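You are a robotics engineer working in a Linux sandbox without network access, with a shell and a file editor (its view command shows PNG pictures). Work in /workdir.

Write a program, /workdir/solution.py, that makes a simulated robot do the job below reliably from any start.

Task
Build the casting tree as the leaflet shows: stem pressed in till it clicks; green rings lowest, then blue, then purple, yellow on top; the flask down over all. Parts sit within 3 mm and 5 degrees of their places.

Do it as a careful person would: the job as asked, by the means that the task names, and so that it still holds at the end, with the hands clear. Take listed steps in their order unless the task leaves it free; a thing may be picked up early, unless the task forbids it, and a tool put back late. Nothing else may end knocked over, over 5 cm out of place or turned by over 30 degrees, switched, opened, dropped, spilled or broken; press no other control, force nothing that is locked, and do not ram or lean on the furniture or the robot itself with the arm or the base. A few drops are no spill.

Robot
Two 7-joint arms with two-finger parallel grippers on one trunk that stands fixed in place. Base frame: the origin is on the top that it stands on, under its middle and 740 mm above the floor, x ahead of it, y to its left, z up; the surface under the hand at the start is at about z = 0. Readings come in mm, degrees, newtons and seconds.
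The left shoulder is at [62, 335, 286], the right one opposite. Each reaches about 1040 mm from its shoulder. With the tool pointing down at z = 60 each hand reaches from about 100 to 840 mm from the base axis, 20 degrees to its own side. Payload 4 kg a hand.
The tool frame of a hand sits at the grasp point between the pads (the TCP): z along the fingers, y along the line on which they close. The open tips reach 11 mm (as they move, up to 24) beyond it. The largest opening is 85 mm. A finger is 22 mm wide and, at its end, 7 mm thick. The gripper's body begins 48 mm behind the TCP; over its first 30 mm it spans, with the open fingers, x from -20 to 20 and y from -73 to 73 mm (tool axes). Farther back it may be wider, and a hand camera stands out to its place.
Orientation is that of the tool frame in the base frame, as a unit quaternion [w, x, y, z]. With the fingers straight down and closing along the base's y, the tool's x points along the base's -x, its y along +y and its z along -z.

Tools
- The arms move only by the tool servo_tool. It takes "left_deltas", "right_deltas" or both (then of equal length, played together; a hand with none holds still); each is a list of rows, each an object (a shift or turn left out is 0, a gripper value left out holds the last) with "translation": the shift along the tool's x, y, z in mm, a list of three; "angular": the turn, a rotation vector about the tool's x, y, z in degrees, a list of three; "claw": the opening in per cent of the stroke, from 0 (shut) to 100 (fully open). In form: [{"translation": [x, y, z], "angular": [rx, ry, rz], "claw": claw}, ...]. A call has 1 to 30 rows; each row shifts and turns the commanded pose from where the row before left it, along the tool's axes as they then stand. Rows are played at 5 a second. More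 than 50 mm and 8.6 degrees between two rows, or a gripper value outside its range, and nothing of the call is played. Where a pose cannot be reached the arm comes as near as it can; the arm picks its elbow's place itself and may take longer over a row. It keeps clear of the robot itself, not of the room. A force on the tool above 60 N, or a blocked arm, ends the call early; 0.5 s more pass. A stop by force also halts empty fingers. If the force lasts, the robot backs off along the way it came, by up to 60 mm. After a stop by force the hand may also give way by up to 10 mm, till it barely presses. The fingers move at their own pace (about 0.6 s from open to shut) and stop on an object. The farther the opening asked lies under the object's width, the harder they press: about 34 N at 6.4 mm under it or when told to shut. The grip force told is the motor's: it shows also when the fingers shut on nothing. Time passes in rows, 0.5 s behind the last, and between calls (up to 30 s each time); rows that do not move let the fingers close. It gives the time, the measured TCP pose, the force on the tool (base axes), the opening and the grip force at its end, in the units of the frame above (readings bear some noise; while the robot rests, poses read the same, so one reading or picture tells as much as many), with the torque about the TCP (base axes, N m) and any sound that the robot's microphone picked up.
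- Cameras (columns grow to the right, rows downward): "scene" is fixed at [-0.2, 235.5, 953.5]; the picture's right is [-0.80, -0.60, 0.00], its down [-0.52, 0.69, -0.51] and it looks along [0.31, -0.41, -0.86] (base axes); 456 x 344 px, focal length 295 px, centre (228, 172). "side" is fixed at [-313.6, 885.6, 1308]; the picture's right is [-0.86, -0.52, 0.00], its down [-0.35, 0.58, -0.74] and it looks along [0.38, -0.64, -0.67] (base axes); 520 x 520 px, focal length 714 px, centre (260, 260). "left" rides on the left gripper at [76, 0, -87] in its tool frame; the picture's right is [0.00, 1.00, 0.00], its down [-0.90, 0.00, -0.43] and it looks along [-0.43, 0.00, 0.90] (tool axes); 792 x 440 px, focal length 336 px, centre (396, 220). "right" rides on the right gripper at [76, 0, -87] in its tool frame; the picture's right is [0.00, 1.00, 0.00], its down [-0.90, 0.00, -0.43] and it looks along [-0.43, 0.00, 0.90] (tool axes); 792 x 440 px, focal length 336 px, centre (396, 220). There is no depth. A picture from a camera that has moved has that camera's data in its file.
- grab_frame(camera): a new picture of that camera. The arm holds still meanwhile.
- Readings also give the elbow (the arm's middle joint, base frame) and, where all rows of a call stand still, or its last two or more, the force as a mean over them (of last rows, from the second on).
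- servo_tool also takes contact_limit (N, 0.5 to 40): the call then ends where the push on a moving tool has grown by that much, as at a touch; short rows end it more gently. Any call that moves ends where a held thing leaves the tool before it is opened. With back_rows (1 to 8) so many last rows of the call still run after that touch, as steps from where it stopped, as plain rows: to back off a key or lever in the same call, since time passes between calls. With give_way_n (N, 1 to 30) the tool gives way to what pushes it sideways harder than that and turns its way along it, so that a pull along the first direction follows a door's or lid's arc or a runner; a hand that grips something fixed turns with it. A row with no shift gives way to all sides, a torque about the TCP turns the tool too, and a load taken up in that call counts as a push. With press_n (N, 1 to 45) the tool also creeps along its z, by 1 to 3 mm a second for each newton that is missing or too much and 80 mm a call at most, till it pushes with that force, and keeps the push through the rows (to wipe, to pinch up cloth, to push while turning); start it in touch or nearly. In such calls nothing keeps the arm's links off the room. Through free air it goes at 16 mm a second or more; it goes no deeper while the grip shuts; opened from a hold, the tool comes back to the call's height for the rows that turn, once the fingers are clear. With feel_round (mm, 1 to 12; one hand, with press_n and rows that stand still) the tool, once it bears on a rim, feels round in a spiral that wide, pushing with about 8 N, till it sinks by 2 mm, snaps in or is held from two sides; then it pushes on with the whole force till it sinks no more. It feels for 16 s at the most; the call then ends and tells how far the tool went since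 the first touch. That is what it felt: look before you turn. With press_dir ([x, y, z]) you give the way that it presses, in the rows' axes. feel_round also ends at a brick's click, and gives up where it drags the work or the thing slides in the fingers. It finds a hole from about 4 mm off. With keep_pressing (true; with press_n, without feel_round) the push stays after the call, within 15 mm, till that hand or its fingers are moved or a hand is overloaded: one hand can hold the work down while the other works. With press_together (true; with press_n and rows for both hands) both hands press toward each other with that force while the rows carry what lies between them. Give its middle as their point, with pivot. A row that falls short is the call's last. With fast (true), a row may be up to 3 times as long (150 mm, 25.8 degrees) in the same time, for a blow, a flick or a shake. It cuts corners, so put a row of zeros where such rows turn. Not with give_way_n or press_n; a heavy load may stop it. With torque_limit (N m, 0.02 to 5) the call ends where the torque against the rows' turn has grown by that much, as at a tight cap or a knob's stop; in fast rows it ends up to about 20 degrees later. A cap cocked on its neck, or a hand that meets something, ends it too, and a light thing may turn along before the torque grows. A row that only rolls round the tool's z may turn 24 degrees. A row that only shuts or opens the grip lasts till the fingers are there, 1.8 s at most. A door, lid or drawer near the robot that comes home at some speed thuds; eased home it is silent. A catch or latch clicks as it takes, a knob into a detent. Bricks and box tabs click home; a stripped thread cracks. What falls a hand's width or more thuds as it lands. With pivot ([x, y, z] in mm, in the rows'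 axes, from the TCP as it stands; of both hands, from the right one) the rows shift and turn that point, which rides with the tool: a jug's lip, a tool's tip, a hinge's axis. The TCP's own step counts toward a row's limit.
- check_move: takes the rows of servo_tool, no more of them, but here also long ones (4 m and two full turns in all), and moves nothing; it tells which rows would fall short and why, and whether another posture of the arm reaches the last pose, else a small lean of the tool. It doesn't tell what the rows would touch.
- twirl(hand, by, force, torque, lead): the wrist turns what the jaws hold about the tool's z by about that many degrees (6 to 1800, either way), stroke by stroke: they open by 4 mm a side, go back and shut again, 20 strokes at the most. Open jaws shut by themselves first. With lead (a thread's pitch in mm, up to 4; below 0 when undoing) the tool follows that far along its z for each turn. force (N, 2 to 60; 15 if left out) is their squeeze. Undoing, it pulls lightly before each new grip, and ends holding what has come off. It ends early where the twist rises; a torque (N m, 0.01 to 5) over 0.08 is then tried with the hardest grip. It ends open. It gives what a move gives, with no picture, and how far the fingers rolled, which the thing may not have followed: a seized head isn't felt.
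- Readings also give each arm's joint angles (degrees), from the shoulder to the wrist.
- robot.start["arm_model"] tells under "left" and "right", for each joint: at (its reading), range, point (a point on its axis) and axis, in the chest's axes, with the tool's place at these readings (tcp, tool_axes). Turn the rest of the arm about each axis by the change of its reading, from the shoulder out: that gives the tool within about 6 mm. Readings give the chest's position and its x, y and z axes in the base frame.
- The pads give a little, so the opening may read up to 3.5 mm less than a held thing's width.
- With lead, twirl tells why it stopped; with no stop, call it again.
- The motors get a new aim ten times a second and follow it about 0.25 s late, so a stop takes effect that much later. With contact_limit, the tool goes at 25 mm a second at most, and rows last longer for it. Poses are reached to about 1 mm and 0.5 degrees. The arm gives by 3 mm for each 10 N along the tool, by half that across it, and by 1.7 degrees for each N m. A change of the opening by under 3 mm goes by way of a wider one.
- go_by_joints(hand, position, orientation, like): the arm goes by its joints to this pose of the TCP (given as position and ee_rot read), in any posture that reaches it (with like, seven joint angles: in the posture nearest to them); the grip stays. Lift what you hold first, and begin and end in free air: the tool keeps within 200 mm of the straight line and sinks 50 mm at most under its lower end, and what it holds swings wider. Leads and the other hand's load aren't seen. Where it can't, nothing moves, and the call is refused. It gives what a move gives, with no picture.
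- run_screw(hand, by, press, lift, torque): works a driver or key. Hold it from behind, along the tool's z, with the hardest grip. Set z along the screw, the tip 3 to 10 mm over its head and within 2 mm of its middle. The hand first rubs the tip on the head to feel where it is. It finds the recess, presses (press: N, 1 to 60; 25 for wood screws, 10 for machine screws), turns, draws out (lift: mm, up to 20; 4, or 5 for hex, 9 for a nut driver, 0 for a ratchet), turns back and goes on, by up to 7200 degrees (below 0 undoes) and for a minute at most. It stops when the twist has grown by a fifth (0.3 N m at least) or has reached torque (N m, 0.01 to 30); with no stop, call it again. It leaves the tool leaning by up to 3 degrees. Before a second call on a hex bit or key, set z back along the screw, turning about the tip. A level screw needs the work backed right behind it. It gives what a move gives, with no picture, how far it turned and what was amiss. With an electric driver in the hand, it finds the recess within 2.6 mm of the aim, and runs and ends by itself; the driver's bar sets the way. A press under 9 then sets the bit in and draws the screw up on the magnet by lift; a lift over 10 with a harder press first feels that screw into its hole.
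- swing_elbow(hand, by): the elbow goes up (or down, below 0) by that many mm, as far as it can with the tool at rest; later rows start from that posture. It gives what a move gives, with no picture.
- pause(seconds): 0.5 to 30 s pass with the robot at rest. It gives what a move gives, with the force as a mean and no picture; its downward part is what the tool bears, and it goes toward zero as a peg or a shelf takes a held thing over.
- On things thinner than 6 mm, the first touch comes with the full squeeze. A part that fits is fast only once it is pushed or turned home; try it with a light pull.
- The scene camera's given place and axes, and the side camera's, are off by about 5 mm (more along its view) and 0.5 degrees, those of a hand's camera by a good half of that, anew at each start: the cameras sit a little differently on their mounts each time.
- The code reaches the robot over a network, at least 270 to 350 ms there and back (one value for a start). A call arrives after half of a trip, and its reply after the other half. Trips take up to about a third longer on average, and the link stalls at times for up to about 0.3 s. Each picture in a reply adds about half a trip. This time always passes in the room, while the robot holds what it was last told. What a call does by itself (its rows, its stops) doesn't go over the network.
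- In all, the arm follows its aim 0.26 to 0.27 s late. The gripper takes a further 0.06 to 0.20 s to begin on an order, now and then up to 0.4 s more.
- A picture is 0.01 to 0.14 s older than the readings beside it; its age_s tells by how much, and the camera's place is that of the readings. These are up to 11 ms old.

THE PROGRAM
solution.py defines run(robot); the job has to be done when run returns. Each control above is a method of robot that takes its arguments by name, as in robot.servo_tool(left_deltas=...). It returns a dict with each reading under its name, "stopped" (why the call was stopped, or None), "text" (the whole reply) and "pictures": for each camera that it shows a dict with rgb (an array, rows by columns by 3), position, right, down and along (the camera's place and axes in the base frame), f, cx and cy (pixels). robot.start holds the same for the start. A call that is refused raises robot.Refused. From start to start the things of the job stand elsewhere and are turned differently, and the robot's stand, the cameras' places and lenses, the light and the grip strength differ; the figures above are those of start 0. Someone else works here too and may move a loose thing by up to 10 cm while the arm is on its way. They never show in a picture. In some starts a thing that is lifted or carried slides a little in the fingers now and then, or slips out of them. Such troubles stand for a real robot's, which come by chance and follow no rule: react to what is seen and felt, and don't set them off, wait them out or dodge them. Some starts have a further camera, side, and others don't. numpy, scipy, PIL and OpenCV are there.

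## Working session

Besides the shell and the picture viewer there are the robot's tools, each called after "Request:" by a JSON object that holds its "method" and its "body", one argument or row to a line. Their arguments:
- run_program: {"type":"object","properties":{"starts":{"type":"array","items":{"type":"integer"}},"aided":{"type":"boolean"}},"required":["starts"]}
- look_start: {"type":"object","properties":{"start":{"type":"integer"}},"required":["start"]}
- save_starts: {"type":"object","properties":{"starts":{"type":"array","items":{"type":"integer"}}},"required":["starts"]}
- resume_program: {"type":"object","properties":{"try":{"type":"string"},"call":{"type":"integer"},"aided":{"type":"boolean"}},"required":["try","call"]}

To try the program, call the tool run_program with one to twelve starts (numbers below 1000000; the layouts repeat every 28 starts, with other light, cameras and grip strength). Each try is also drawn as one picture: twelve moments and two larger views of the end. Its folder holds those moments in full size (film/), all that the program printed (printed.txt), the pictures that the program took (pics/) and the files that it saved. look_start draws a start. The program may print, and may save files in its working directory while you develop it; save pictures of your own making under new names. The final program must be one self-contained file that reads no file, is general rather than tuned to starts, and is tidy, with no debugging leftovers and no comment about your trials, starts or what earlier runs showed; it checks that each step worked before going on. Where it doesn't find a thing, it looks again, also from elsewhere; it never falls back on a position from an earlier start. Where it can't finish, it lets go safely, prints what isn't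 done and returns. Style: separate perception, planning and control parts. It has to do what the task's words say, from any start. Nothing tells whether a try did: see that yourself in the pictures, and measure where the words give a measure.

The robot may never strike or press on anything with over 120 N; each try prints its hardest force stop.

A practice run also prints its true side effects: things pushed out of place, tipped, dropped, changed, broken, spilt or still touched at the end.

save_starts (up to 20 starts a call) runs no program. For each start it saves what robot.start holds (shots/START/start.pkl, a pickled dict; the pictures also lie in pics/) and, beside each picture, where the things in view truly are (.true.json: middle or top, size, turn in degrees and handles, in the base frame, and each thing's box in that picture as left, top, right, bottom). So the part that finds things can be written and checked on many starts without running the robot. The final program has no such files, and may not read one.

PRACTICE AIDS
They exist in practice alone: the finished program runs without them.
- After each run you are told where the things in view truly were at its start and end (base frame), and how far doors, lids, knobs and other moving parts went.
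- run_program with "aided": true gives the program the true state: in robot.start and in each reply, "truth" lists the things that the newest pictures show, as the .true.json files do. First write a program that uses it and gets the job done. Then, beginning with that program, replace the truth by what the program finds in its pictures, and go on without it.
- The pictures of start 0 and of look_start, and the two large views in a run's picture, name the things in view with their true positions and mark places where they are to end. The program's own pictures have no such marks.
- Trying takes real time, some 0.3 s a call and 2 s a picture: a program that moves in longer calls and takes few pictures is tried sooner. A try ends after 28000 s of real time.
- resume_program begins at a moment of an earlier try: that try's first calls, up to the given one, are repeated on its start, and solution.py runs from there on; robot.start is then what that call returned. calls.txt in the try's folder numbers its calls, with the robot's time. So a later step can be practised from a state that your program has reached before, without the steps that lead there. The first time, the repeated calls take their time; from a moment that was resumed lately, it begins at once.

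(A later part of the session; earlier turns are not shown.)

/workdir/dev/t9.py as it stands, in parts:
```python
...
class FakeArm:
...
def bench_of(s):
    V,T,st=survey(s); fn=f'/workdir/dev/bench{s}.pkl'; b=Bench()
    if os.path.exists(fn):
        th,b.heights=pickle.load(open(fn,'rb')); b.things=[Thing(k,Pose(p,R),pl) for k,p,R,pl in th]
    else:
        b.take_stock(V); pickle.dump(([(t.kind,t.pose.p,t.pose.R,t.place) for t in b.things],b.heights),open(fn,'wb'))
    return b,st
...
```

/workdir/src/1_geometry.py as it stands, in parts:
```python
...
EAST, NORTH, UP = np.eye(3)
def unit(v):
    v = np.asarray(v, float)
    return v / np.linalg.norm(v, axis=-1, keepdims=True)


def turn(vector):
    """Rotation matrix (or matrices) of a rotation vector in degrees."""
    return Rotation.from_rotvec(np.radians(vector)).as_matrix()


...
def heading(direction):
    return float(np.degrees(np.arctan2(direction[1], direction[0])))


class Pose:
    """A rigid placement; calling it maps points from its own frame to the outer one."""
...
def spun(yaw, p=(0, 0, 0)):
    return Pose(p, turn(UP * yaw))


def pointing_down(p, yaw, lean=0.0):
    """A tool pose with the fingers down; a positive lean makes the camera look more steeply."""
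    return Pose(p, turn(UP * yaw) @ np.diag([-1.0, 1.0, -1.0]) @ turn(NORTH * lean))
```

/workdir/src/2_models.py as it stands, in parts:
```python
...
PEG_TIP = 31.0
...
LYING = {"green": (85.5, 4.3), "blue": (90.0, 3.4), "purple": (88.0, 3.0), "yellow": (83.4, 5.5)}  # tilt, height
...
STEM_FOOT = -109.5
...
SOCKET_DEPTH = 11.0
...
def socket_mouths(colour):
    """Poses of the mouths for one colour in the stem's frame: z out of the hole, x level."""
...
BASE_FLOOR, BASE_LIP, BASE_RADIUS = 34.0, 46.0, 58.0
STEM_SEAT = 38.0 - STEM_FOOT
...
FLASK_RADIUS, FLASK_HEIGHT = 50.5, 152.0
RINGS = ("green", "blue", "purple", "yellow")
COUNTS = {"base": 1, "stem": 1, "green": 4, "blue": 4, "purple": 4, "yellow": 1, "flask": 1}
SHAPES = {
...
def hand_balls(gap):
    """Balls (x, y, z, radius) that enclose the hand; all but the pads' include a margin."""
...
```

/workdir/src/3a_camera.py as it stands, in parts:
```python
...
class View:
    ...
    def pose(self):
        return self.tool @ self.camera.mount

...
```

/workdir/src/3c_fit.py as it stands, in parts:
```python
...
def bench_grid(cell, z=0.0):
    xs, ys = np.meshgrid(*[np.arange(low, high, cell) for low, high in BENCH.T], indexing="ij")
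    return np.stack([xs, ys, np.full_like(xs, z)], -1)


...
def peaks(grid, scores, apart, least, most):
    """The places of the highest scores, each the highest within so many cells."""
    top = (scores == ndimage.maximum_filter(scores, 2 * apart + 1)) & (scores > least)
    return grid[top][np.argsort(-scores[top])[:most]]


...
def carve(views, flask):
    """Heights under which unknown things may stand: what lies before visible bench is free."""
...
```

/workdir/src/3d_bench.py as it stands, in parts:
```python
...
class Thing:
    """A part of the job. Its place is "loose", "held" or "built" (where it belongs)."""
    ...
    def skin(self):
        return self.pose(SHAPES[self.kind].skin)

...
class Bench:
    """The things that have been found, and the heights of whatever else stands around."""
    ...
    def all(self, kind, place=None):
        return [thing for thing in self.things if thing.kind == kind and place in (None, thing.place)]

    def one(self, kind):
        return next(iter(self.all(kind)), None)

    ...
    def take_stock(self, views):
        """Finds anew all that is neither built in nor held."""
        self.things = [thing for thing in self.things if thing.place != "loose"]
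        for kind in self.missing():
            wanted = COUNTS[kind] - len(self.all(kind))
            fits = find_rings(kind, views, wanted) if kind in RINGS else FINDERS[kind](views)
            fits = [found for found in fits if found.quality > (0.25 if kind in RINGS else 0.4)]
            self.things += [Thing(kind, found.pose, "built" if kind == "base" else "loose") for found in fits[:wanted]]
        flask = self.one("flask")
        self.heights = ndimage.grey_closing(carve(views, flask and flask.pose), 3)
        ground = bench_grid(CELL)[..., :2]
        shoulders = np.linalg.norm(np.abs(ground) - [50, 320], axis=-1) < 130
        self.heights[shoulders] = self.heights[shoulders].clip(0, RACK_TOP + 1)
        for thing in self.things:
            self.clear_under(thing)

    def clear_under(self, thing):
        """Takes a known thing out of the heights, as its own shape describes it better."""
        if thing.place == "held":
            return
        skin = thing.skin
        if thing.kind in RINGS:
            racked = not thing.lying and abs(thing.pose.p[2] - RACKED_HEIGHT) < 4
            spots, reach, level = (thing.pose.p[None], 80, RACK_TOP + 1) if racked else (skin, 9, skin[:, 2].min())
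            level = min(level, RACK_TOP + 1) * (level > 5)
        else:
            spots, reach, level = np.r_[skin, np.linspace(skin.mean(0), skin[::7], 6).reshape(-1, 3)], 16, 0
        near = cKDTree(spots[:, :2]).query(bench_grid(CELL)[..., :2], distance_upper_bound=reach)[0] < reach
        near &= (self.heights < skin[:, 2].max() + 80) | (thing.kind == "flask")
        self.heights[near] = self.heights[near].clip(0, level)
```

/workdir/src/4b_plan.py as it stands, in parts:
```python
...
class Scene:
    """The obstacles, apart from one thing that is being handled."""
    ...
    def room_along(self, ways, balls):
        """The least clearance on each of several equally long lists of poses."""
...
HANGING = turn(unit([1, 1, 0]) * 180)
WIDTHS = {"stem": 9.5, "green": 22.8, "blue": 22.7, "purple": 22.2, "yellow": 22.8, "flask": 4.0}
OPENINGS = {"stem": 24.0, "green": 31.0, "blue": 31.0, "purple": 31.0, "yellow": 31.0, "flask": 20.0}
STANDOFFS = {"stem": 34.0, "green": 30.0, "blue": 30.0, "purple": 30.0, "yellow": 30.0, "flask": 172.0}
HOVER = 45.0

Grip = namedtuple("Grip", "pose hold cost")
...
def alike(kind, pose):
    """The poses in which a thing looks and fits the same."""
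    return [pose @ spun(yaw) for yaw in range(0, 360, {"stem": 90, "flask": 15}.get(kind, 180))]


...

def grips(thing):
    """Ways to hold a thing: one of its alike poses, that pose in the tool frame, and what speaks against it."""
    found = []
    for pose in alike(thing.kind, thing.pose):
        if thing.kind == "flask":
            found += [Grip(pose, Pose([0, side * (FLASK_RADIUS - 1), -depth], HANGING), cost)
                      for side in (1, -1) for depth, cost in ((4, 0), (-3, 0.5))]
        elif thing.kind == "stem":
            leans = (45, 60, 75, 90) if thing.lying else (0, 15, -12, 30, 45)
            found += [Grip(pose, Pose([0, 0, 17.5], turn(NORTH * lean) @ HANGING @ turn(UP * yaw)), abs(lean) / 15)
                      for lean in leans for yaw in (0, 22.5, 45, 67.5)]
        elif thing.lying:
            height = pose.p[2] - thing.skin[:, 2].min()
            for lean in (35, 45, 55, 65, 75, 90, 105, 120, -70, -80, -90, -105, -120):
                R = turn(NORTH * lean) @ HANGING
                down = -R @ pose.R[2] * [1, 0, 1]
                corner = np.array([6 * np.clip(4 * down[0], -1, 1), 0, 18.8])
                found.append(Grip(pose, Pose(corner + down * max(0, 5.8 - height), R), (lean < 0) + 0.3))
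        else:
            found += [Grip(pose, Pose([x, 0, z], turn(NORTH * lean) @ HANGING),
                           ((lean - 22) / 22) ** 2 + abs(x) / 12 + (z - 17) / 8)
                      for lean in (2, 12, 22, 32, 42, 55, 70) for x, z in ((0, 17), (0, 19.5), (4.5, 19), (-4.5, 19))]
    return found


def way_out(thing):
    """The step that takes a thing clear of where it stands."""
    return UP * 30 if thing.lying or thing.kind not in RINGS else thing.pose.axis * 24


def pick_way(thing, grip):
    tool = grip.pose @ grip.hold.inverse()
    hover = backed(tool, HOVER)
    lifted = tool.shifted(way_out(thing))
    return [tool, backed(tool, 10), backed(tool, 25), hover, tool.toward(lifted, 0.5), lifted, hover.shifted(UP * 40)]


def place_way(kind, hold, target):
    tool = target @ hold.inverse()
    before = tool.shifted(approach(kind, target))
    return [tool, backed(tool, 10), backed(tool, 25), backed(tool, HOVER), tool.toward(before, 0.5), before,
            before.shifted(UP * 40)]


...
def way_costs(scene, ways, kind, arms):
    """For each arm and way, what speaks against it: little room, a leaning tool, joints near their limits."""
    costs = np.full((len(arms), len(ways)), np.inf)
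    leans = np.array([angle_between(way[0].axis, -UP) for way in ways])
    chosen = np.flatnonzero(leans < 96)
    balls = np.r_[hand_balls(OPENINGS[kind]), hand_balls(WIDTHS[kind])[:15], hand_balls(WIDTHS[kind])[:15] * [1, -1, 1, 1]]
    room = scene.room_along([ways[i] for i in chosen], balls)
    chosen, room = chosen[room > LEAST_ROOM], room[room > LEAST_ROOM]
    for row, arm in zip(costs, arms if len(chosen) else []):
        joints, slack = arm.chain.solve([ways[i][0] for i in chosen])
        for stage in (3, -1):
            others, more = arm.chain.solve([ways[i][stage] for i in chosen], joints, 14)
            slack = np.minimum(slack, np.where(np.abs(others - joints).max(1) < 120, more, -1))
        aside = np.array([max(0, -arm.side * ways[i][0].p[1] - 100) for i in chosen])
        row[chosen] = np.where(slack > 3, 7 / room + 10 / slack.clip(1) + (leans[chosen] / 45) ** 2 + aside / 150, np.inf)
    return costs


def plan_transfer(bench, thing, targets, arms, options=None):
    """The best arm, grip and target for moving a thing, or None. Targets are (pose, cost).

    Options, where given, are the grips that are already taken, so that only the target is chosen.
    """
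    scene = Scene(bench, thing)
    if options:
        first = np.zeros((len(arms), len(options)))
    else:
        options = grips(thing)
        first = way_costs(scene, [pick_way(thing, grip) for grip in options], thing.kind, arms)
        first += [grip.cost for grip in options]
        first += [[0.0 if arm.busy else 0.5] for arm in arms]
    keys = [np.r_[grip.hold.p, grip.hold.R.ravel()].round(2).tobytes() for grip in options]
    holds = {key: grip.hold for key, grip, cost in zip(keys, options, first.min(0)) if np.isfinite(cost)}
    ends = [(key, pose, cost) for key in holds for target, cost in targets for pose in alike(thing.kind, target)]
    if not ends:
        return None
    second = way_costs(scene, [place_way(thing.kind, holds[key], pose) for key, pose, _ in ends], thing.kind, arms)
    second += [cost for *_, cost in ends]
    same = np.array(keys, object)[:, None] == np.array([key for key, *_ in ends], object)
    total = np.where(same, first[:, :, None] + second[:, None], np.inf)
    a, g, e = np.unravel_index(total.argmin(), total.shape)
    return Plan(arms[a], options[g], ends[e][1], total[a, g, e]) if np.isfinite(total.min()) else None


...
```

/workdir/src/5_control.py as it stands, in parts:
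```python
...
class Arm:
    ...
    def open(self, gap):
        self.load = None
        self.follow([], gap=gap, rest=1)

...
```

View /workdir/v/a.png

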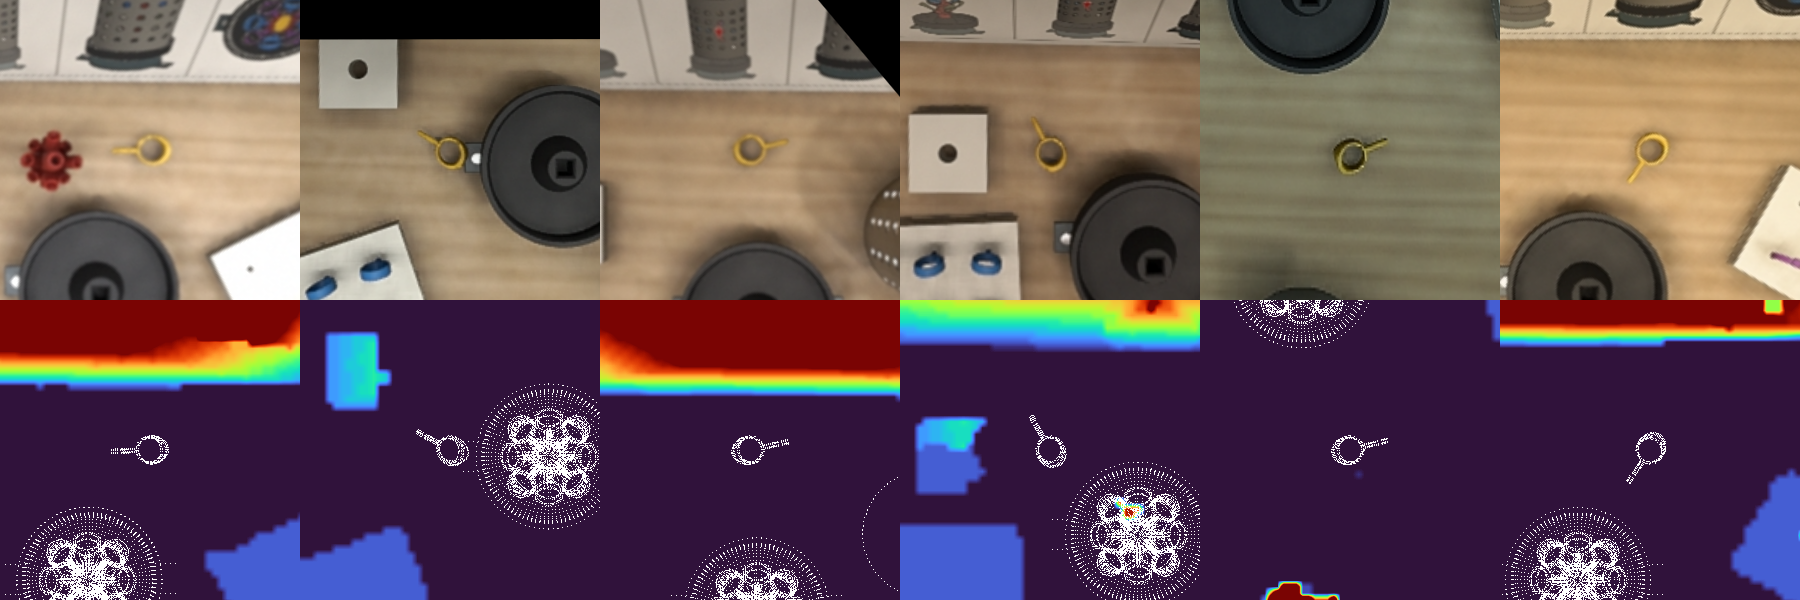

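```bash
cd /workdir; python3 - <<'E'
p='src/3d_bench.py'; s=open(p).read()
s=s.replace("ndimage.grey_closing(carve(views, flask and flask.pose), 3)","ndimage.grey_opening(ndimage.grey_closing(carve(views, flask and flask.pose), 3), 2)")
s=s.replace('''(thing.kind == "flask")\n''','''(thing.kind in ("flask", "base"))\n''')
s+='''def free_spots(bench, thing):
    """Places on the bench with much room around, away from the things that are still to be reached."""
    ground = bench_grid(CELL)
    others = [other for other in bench.things if other is not thing]
    room = np.minimum(ndimage.distance_transform_edt(np.pad(bench.heights == 0, 1))[1:-1, 1:-1] * CELL,
                      cKDTree(np.concatenate([other.skin[::5, :2] for other in others])).query(ground[..., :2])[0])
    needed = [other.pose.p[:2] for other in others if other.place == "loose" or other.kind == "base"]
    score = room.clip(0, 110) + 0.3 * cKDTree(needed).query(ground[..., :2])[0].clip(0, 260)
    score -= 0.06 * np.linalg.norm(ground - thing.pose.p, axis=-1)
    handy = (np.abs(ground[..., 0] - 340) < 200) & (np.abs(ground[..., 1]) < 480)
    return peaks(ground, score * handy * (room > (75 if thing.kind == "flask" else 45)), 12, 0, 4)


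'''
open(p,'w').write(s)
p='src/4b_plan.py'; s=open(p).read()
a=s.index("def grips("); b=s.index("def way_out")
s=s[:a]+'''def grips(thing):
    """Ways to hold a thing: one of its alike poses, that pose in the tool frame, and what speaks against it."""
    if thing.lying:
        return lying_grips(thing)
    if thing.kind == "flask":
        holds = [(Pose([0, side * (FLASK_RADIUS - 1), -depth], HANGING), cost)
                 for side in (1, -1) for depth, cost in ((4, 0), (-3, 0.5))]
    elif thing.kind == "stem":
        holds = [(Pose([0, 0, 17.5], turn(NORTH * lean) @ HANGING @ turn(UP * yaw)), abs(lean) / 15)
                 for lean in (0, 15, -12, 30, 45) for yaw in (0, 22.5, 45, 67.5)]
    else:
        holds = [(Pose([x, 0, z], turn(NORTH * lean) @ HANGING), ((lean - 22) / 22) ** 2 + abs(x) / 8 + (z - 17) / 5)
                 for lean in (2, 12, 22, 32, 42, 55, 70) for x, z in ((0, 17), (0, 19), (4, 18.5), (-4, 18.5))]
    return [Grip(pose, hold, cost) for pose in alike(thing.kind, thing.pose) for hold, cost in holds]


def lying_grips(thing):
    """The pads take a lying thing with their lowest corners, which stay just off its support."""
    found, height = [], thing.pose.p[2] - thing.skin[:, 2].min()
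    sides = [(0, lean) for lean in (48, 38, 28, 15, 0, -15, -30)] + [(180, lean) for lean in (-15, 0, 15, 30)]
    twists = (0, 16, -16, 32, -32) if thing.kind in RINGS else (0,)
    for (flip, lean), twist, list_ in itertools.product(sides, twists, (0, 6, -6) if thing.kind in RINGS else (0,)):
        R = pointing_down(np.zeros(3), heading(thing.pose.axis) + flip + twist, lean).R @ turn(EAST * list_)
        down = -R[2]
        corner = np.array([6 * np.clip(4 * down[0], -1, 1), 0, 18.8])
        spot = corner + unit(down * [1, 0, 1]) * max(0, 5.8 + 21 * abs(down[1]) - height)
        cost = flip / 180 + abs(twist) / 12 + abs(list_) / 3
        found.append(Grip(thing.pose, Pose(spot, R.T @ thing.pose.R), cost))
    return found


'''+s[b:]
s=s.replace('''    holds = {key: grip.hold for key, grip, cost in zip(keys, options, first.min(0)) if np.isfinite(cost)}
''','''    ranked = [i for i in np.argsort(first.min(0)) if np.isfinite(first[:, i].min())]
    holds = dict(list({keys[i]: options[i].hold for i in ranked}.items())[:max(12, 150 // len(targets))])
''')
s=s.replace('''    balls = np.r_[hand_balls(OPENINGS[kind]), hand_balls(WIDTHS[kind])[:15], hand_balls(WIDTHS[kind])[:15] * [1, -1, 1, 1]]
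    room = scene.room_along([ways[i] for i in chosen], balls)
''','''    room = scene.room_along([ways[i] for i in chosen], hand_balls(OPENINGS[kind]))
''')
s=s.replace("HOVER = 45.0\n","HOVER = 45.0\n")
s+='''def homes(bench, kind):
    """The poses, still empty, in which things of this kind belong."""
    base, stem = bench.one("base").pose, bench.one("stem")
    tree = stem.pose if stem and stem.place == "built" else base @ Pose(UP * STEM_SEAT)
    if kind in RINGS:
        poses = [tree @ mouth @ Pose(UP * (PEG_TIP - SOCKET_DEPTH)) for mouth in socket_mouths(kind)]
    else:
        poses = [tree if kind == "stem" else base @ Pose(UP * (BASE_FLOOR + FLASK_HEIGHT))]
    if kind == "yellow":
        poses = [min((poses[0] @ spun(yaw) for yaw in (0, 90)), key=lambda pose: abs(pose.R[:, 0] @ base.R[:, 1]))]
    return [pose for pose in poses if all(np.linalg.norm(pose.p - thing.pose.p) > 12 for thing in bench.all(kind, "built"))]


def finished_tree(bench, thing):
    """The bench as it will be when it is this thing's turn."""
    future = Bench()
    future.heights, future.things = bench.heights, list(bench.things)
    for kind in itertools.takewhile(lambda kind: kind != thing.kind, ORDER):
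        built = [Thing(kind, pose, "built") for pose in homes(future, kind)]
        future.things = [other for other in future.things if other.kind != kind or other.place == "built"] + built
    return future


def resting_places(bench, thing, arms):
    """Targets on the bench for putting a thing by; a ring's cost is that of building it in from there."""
    spots = free_spots(bench, thing)
    if thing.kind not in RINGS:
        return [(Pose(spot + UP * (FLASK_HEIGHT if thing.kind == "flask" else -STEM_FOOT)), rank / 2)
                for rank, spot in enumerate(spots)]
    (tilt, height), future, targets = LYING[thing.kind], finished_tree(bench, thing), []
    future.things = [other for other in future.things if other is not thing]
    for spot, yaw in itertools.product(spots[:3], range(0, 360, 90)):
        there = Thing(thing.kind, spun(yaw, spot + UP * height) @ Pose(R=turn(EAST * tilt)))
        plain = [grip for grip in lying_grips(there) if grip.cost == 0]
        plan = plan_transfer(future, there, [(pose, 0) for pose in homes(future, thing.kind)], arms, plain)
        targets += [(there.pose, plan.cost)] if plan else []
    return targets


'''
s=s.replace('''    """The best arm, grip and target for moving a thing, or None. Targets are (pose, cost).

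    Options, where given, are the grips that are already taken, so that only the target is chosen.
    """
    scene = Scene(bench, thing)
    if options:
        first = np.zeros((len(arms), len(options)))
    else:
        options = grips(thing)
''','''    """The best arm, grip (of the options, if given) and target for moving a thing. Targets are (pose, cost)."""
    if not targets:
        return None
    scene, options = Scene(bench, thing), options or grips(thing)
    if thing.place == "held":
        first = np.zeros((len(arms), len(options)))
    else:
''')
open(p,'w').write(s)
p='src/2_models.py'; s=open(p).read()
s=s.replace('COUNTS = {','ORDER = ("stem", *RINGS, "flask")\nCOUNTS = {')
open(p,'w').write(s)
E
cd dev; rm bench*.pkl; cat > t12.py <<'E'
from t9 import *
for s in map(int,sys.argv[1:]):
    b,st=bench_of(s); arms=[FakeArm(st,n) for n in('left','right')]; th=b.one('yellow'); fu=finished_tree(b,th); t0=time.time()
    def d(p,b): return 'NONE' if p is None else f"{p.arm.name[0]} c{p.cost:.1f} gc{p.grip.cost:.1f} g{lean(p.grip.hold)} to {p.target.p.round()} r{Scene(b,th).room_along([pick_way(th,p.grip),place_way(th.kind,p.grip.hold,p.target)],hand_balls(31)).round()}"
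    p=plan_transfer(fu,th,[(x,0) for x in homes(fu,'yellow')],arms); print(s,'direct',d(p,fu),round(time.time()-t0))
    R=resting_places(b,th,arms); print('    ',len(R),np.round([c for _,c in R],1),round(time.time()-t0),'stage',d(plan_transfer(b,th,R,arms),b),round(time.time()-t0))
    th=b.one('flask'); print('     flask',free_spots(b,th)[:,:2].tolist())
E
export OMP_NUM_THREADS=1 OPENBLAS_NUM_THREADS=1;  python3 t12.py 2 7 8 10 6 3 > /tmp/a 2>&1 & python3 t12.py 11 12 18 23 25 27 >/tmp/b 2>&1; wait; cat /tmp/a /tmp/b
```

```text
2 direct r c6.4 gc1.3 g35 to [ 348. -147.  173.] r[6. 9.] 1
     10 [6.1 5.5 6.1 5.2 5.5 6.8 6.8 5.2 4.9 5.4] 8 stage r c11.3 gc1.3 g55 to [ 150. -200.    6.] r[5. 7.] 10
     flask [[145.0, -470.0], [535.0, -475.0], [150.0, -200.0], [535.0, 190.0]]
7 direct r c6.0 gc0.0 g42 to [299.   0. 173.] r[ 5. 12.] 2
     4 [5.6 5.9 5.4 5.6] 10 stage l c8.7 gc0.0 g90 to [145. -50.   6.] r[8. 6.] 12
     flask [[490.0, -280.0], [145.0, -50.0], [370.0, 255.0]]
8 direct r c5.5 gc0.0 g55 to [349. -50. 173.] r[ 7. 11.] 2
     12 [7.  5.9 5.2 5.8 5.9 5.8 4.7 5.7 5.1 5.2 5.2 6.5] 9 stage l c7.9 gc0.0 g83 to [535. 270.   6.] r[7. 7.] 11
     flask [[500.0, -365.0], [415.0, -225.0], [535.0, 270.0], [145.0, -75.0]]
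10 direct r c6.7 gc1.3 g35 to [298.  -2. 173.] r[6. 9.] 2
     5 [5.  7.6 5.9 5.3 6.6] 10 stage l c8.3 gc0.0 g68 to [535. 325.   6.] r[7. 7.] 12
     flask [[475.0, -330.0], [535.0, 325.0], [385.0, -140.0], [145.0, -95.0]]
6 direct l c10.6 gc1.3 g90 to [348. -51. 173.] r[3. 5.] 1
     12 [5.2 4.7 5.1 6.3 5.  6.  4.7 5.7 7.6 6.5 5.4 5. ] 8 stage NONE 9
     flask [[460.0, -370.0], [145.0, -100.0], [435.0, -175.0], [535.0, 325.0]]
3 direct r c5.2 gc0.0 g55 to [349. -49. 173.] r[ 7. 11.] 1
     11 [6.2 5.9 4.7 5.7 6.6 5.7 5.4 5.4 7.4 6.  6.5] 8 stage r c9.2 gc0.0 g55 to [ 390. -220.    6.] r[7. 7.] 10
     flask [[375.0, -370.0], [535.0, 305.0], [150.0, -5.0], [430.0, 210.0]]
11 direct l c6.9 gc1.3 g55 to [348. -51. 173.] r[7. 6.] 1
     7 [5.2 5.7 4.7 5.6 5.5 6.9 6.8] 8 stage l c9.9 gc1.3 g55 to [535. 245.   6.] r[7. 7.] 9
     flask [[490.0, -380.0], [535.0, 245.0], [410.0, -225.0], [295.0, 180.0]]
12 direct r c6.4 gc0.0 g69 to [ 349. -150.  173.] r[5. 7.] 1
     10 [4.7 5.4 5.  4.9 7.6 5.  4.9 5.7 4.9 7. ] 8 stage r c8.3 gc0.0 g84 to [535. 165.   6.] r[7. 7.] 10
     flask [[490.0, -450.0], [535.0, 165.0], [145.0, -475.0], [205.0, -265.0]]
18 direct l c11.6 gc1.3 g86 to [248. -50. 173.] r[5. 4.] 1
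     6 [5.3 5.7 7.7 7.2 8.5 5.6] 8 stage l c10.9 gc2.0 g72 to [490. 265.   6.] r[7. 6.] 9
     flask [[445.0, -375.0], [490.0, 265.0], [175.0, -395.0], [315.0, -175.0]]
23 direct r c9.2 gc2.7 g34 to [298.  -0. 173.] r[5. 5.] 2
     8 [6.4 5.1 6.1 5.2 5.3 5.4 5.4 5.7] 9 stage l c11.0 gc2.7 g97 to [500. 280.   6.] r[7. 7.] 11
     flask [[505.0, 275.0], [535.0, -350.0], [145.0, -205.0], [185.0, -345.0]]
25 direct l c5.3 gc0.0 g46 to [349. -49. 173.] r[ 7. 12.] 1
     12 [5.5 6.  4.7 5.8 7.5 5.6 5.3 6.5 7.3 6.4 6.5 5.3] 7 stage l c8.5 gc0.0 g69 to [535. 310.   6.] r[6. 7.] 9
     flask [[535.0, -370.0], [345.0, -375.0], [535.0, 310.0], [445.0, 205.0]]
27 direct r c5.0 gc0.0 g35 to [348.  49. 173.] r[ 6. 13.] 1
     12 [ 8.5  5.2  5.4  5.9 10.5  5.8  4.7  5.7  8.1  5.   5.   5.9] 5 stage r c9.6 gc0.0 g55 to [ 535. -275.    6.] r[7. 7.] 6
     flask [[475.0, -235.0], [520.0, 355.0], [145.0, 60.0]]
```

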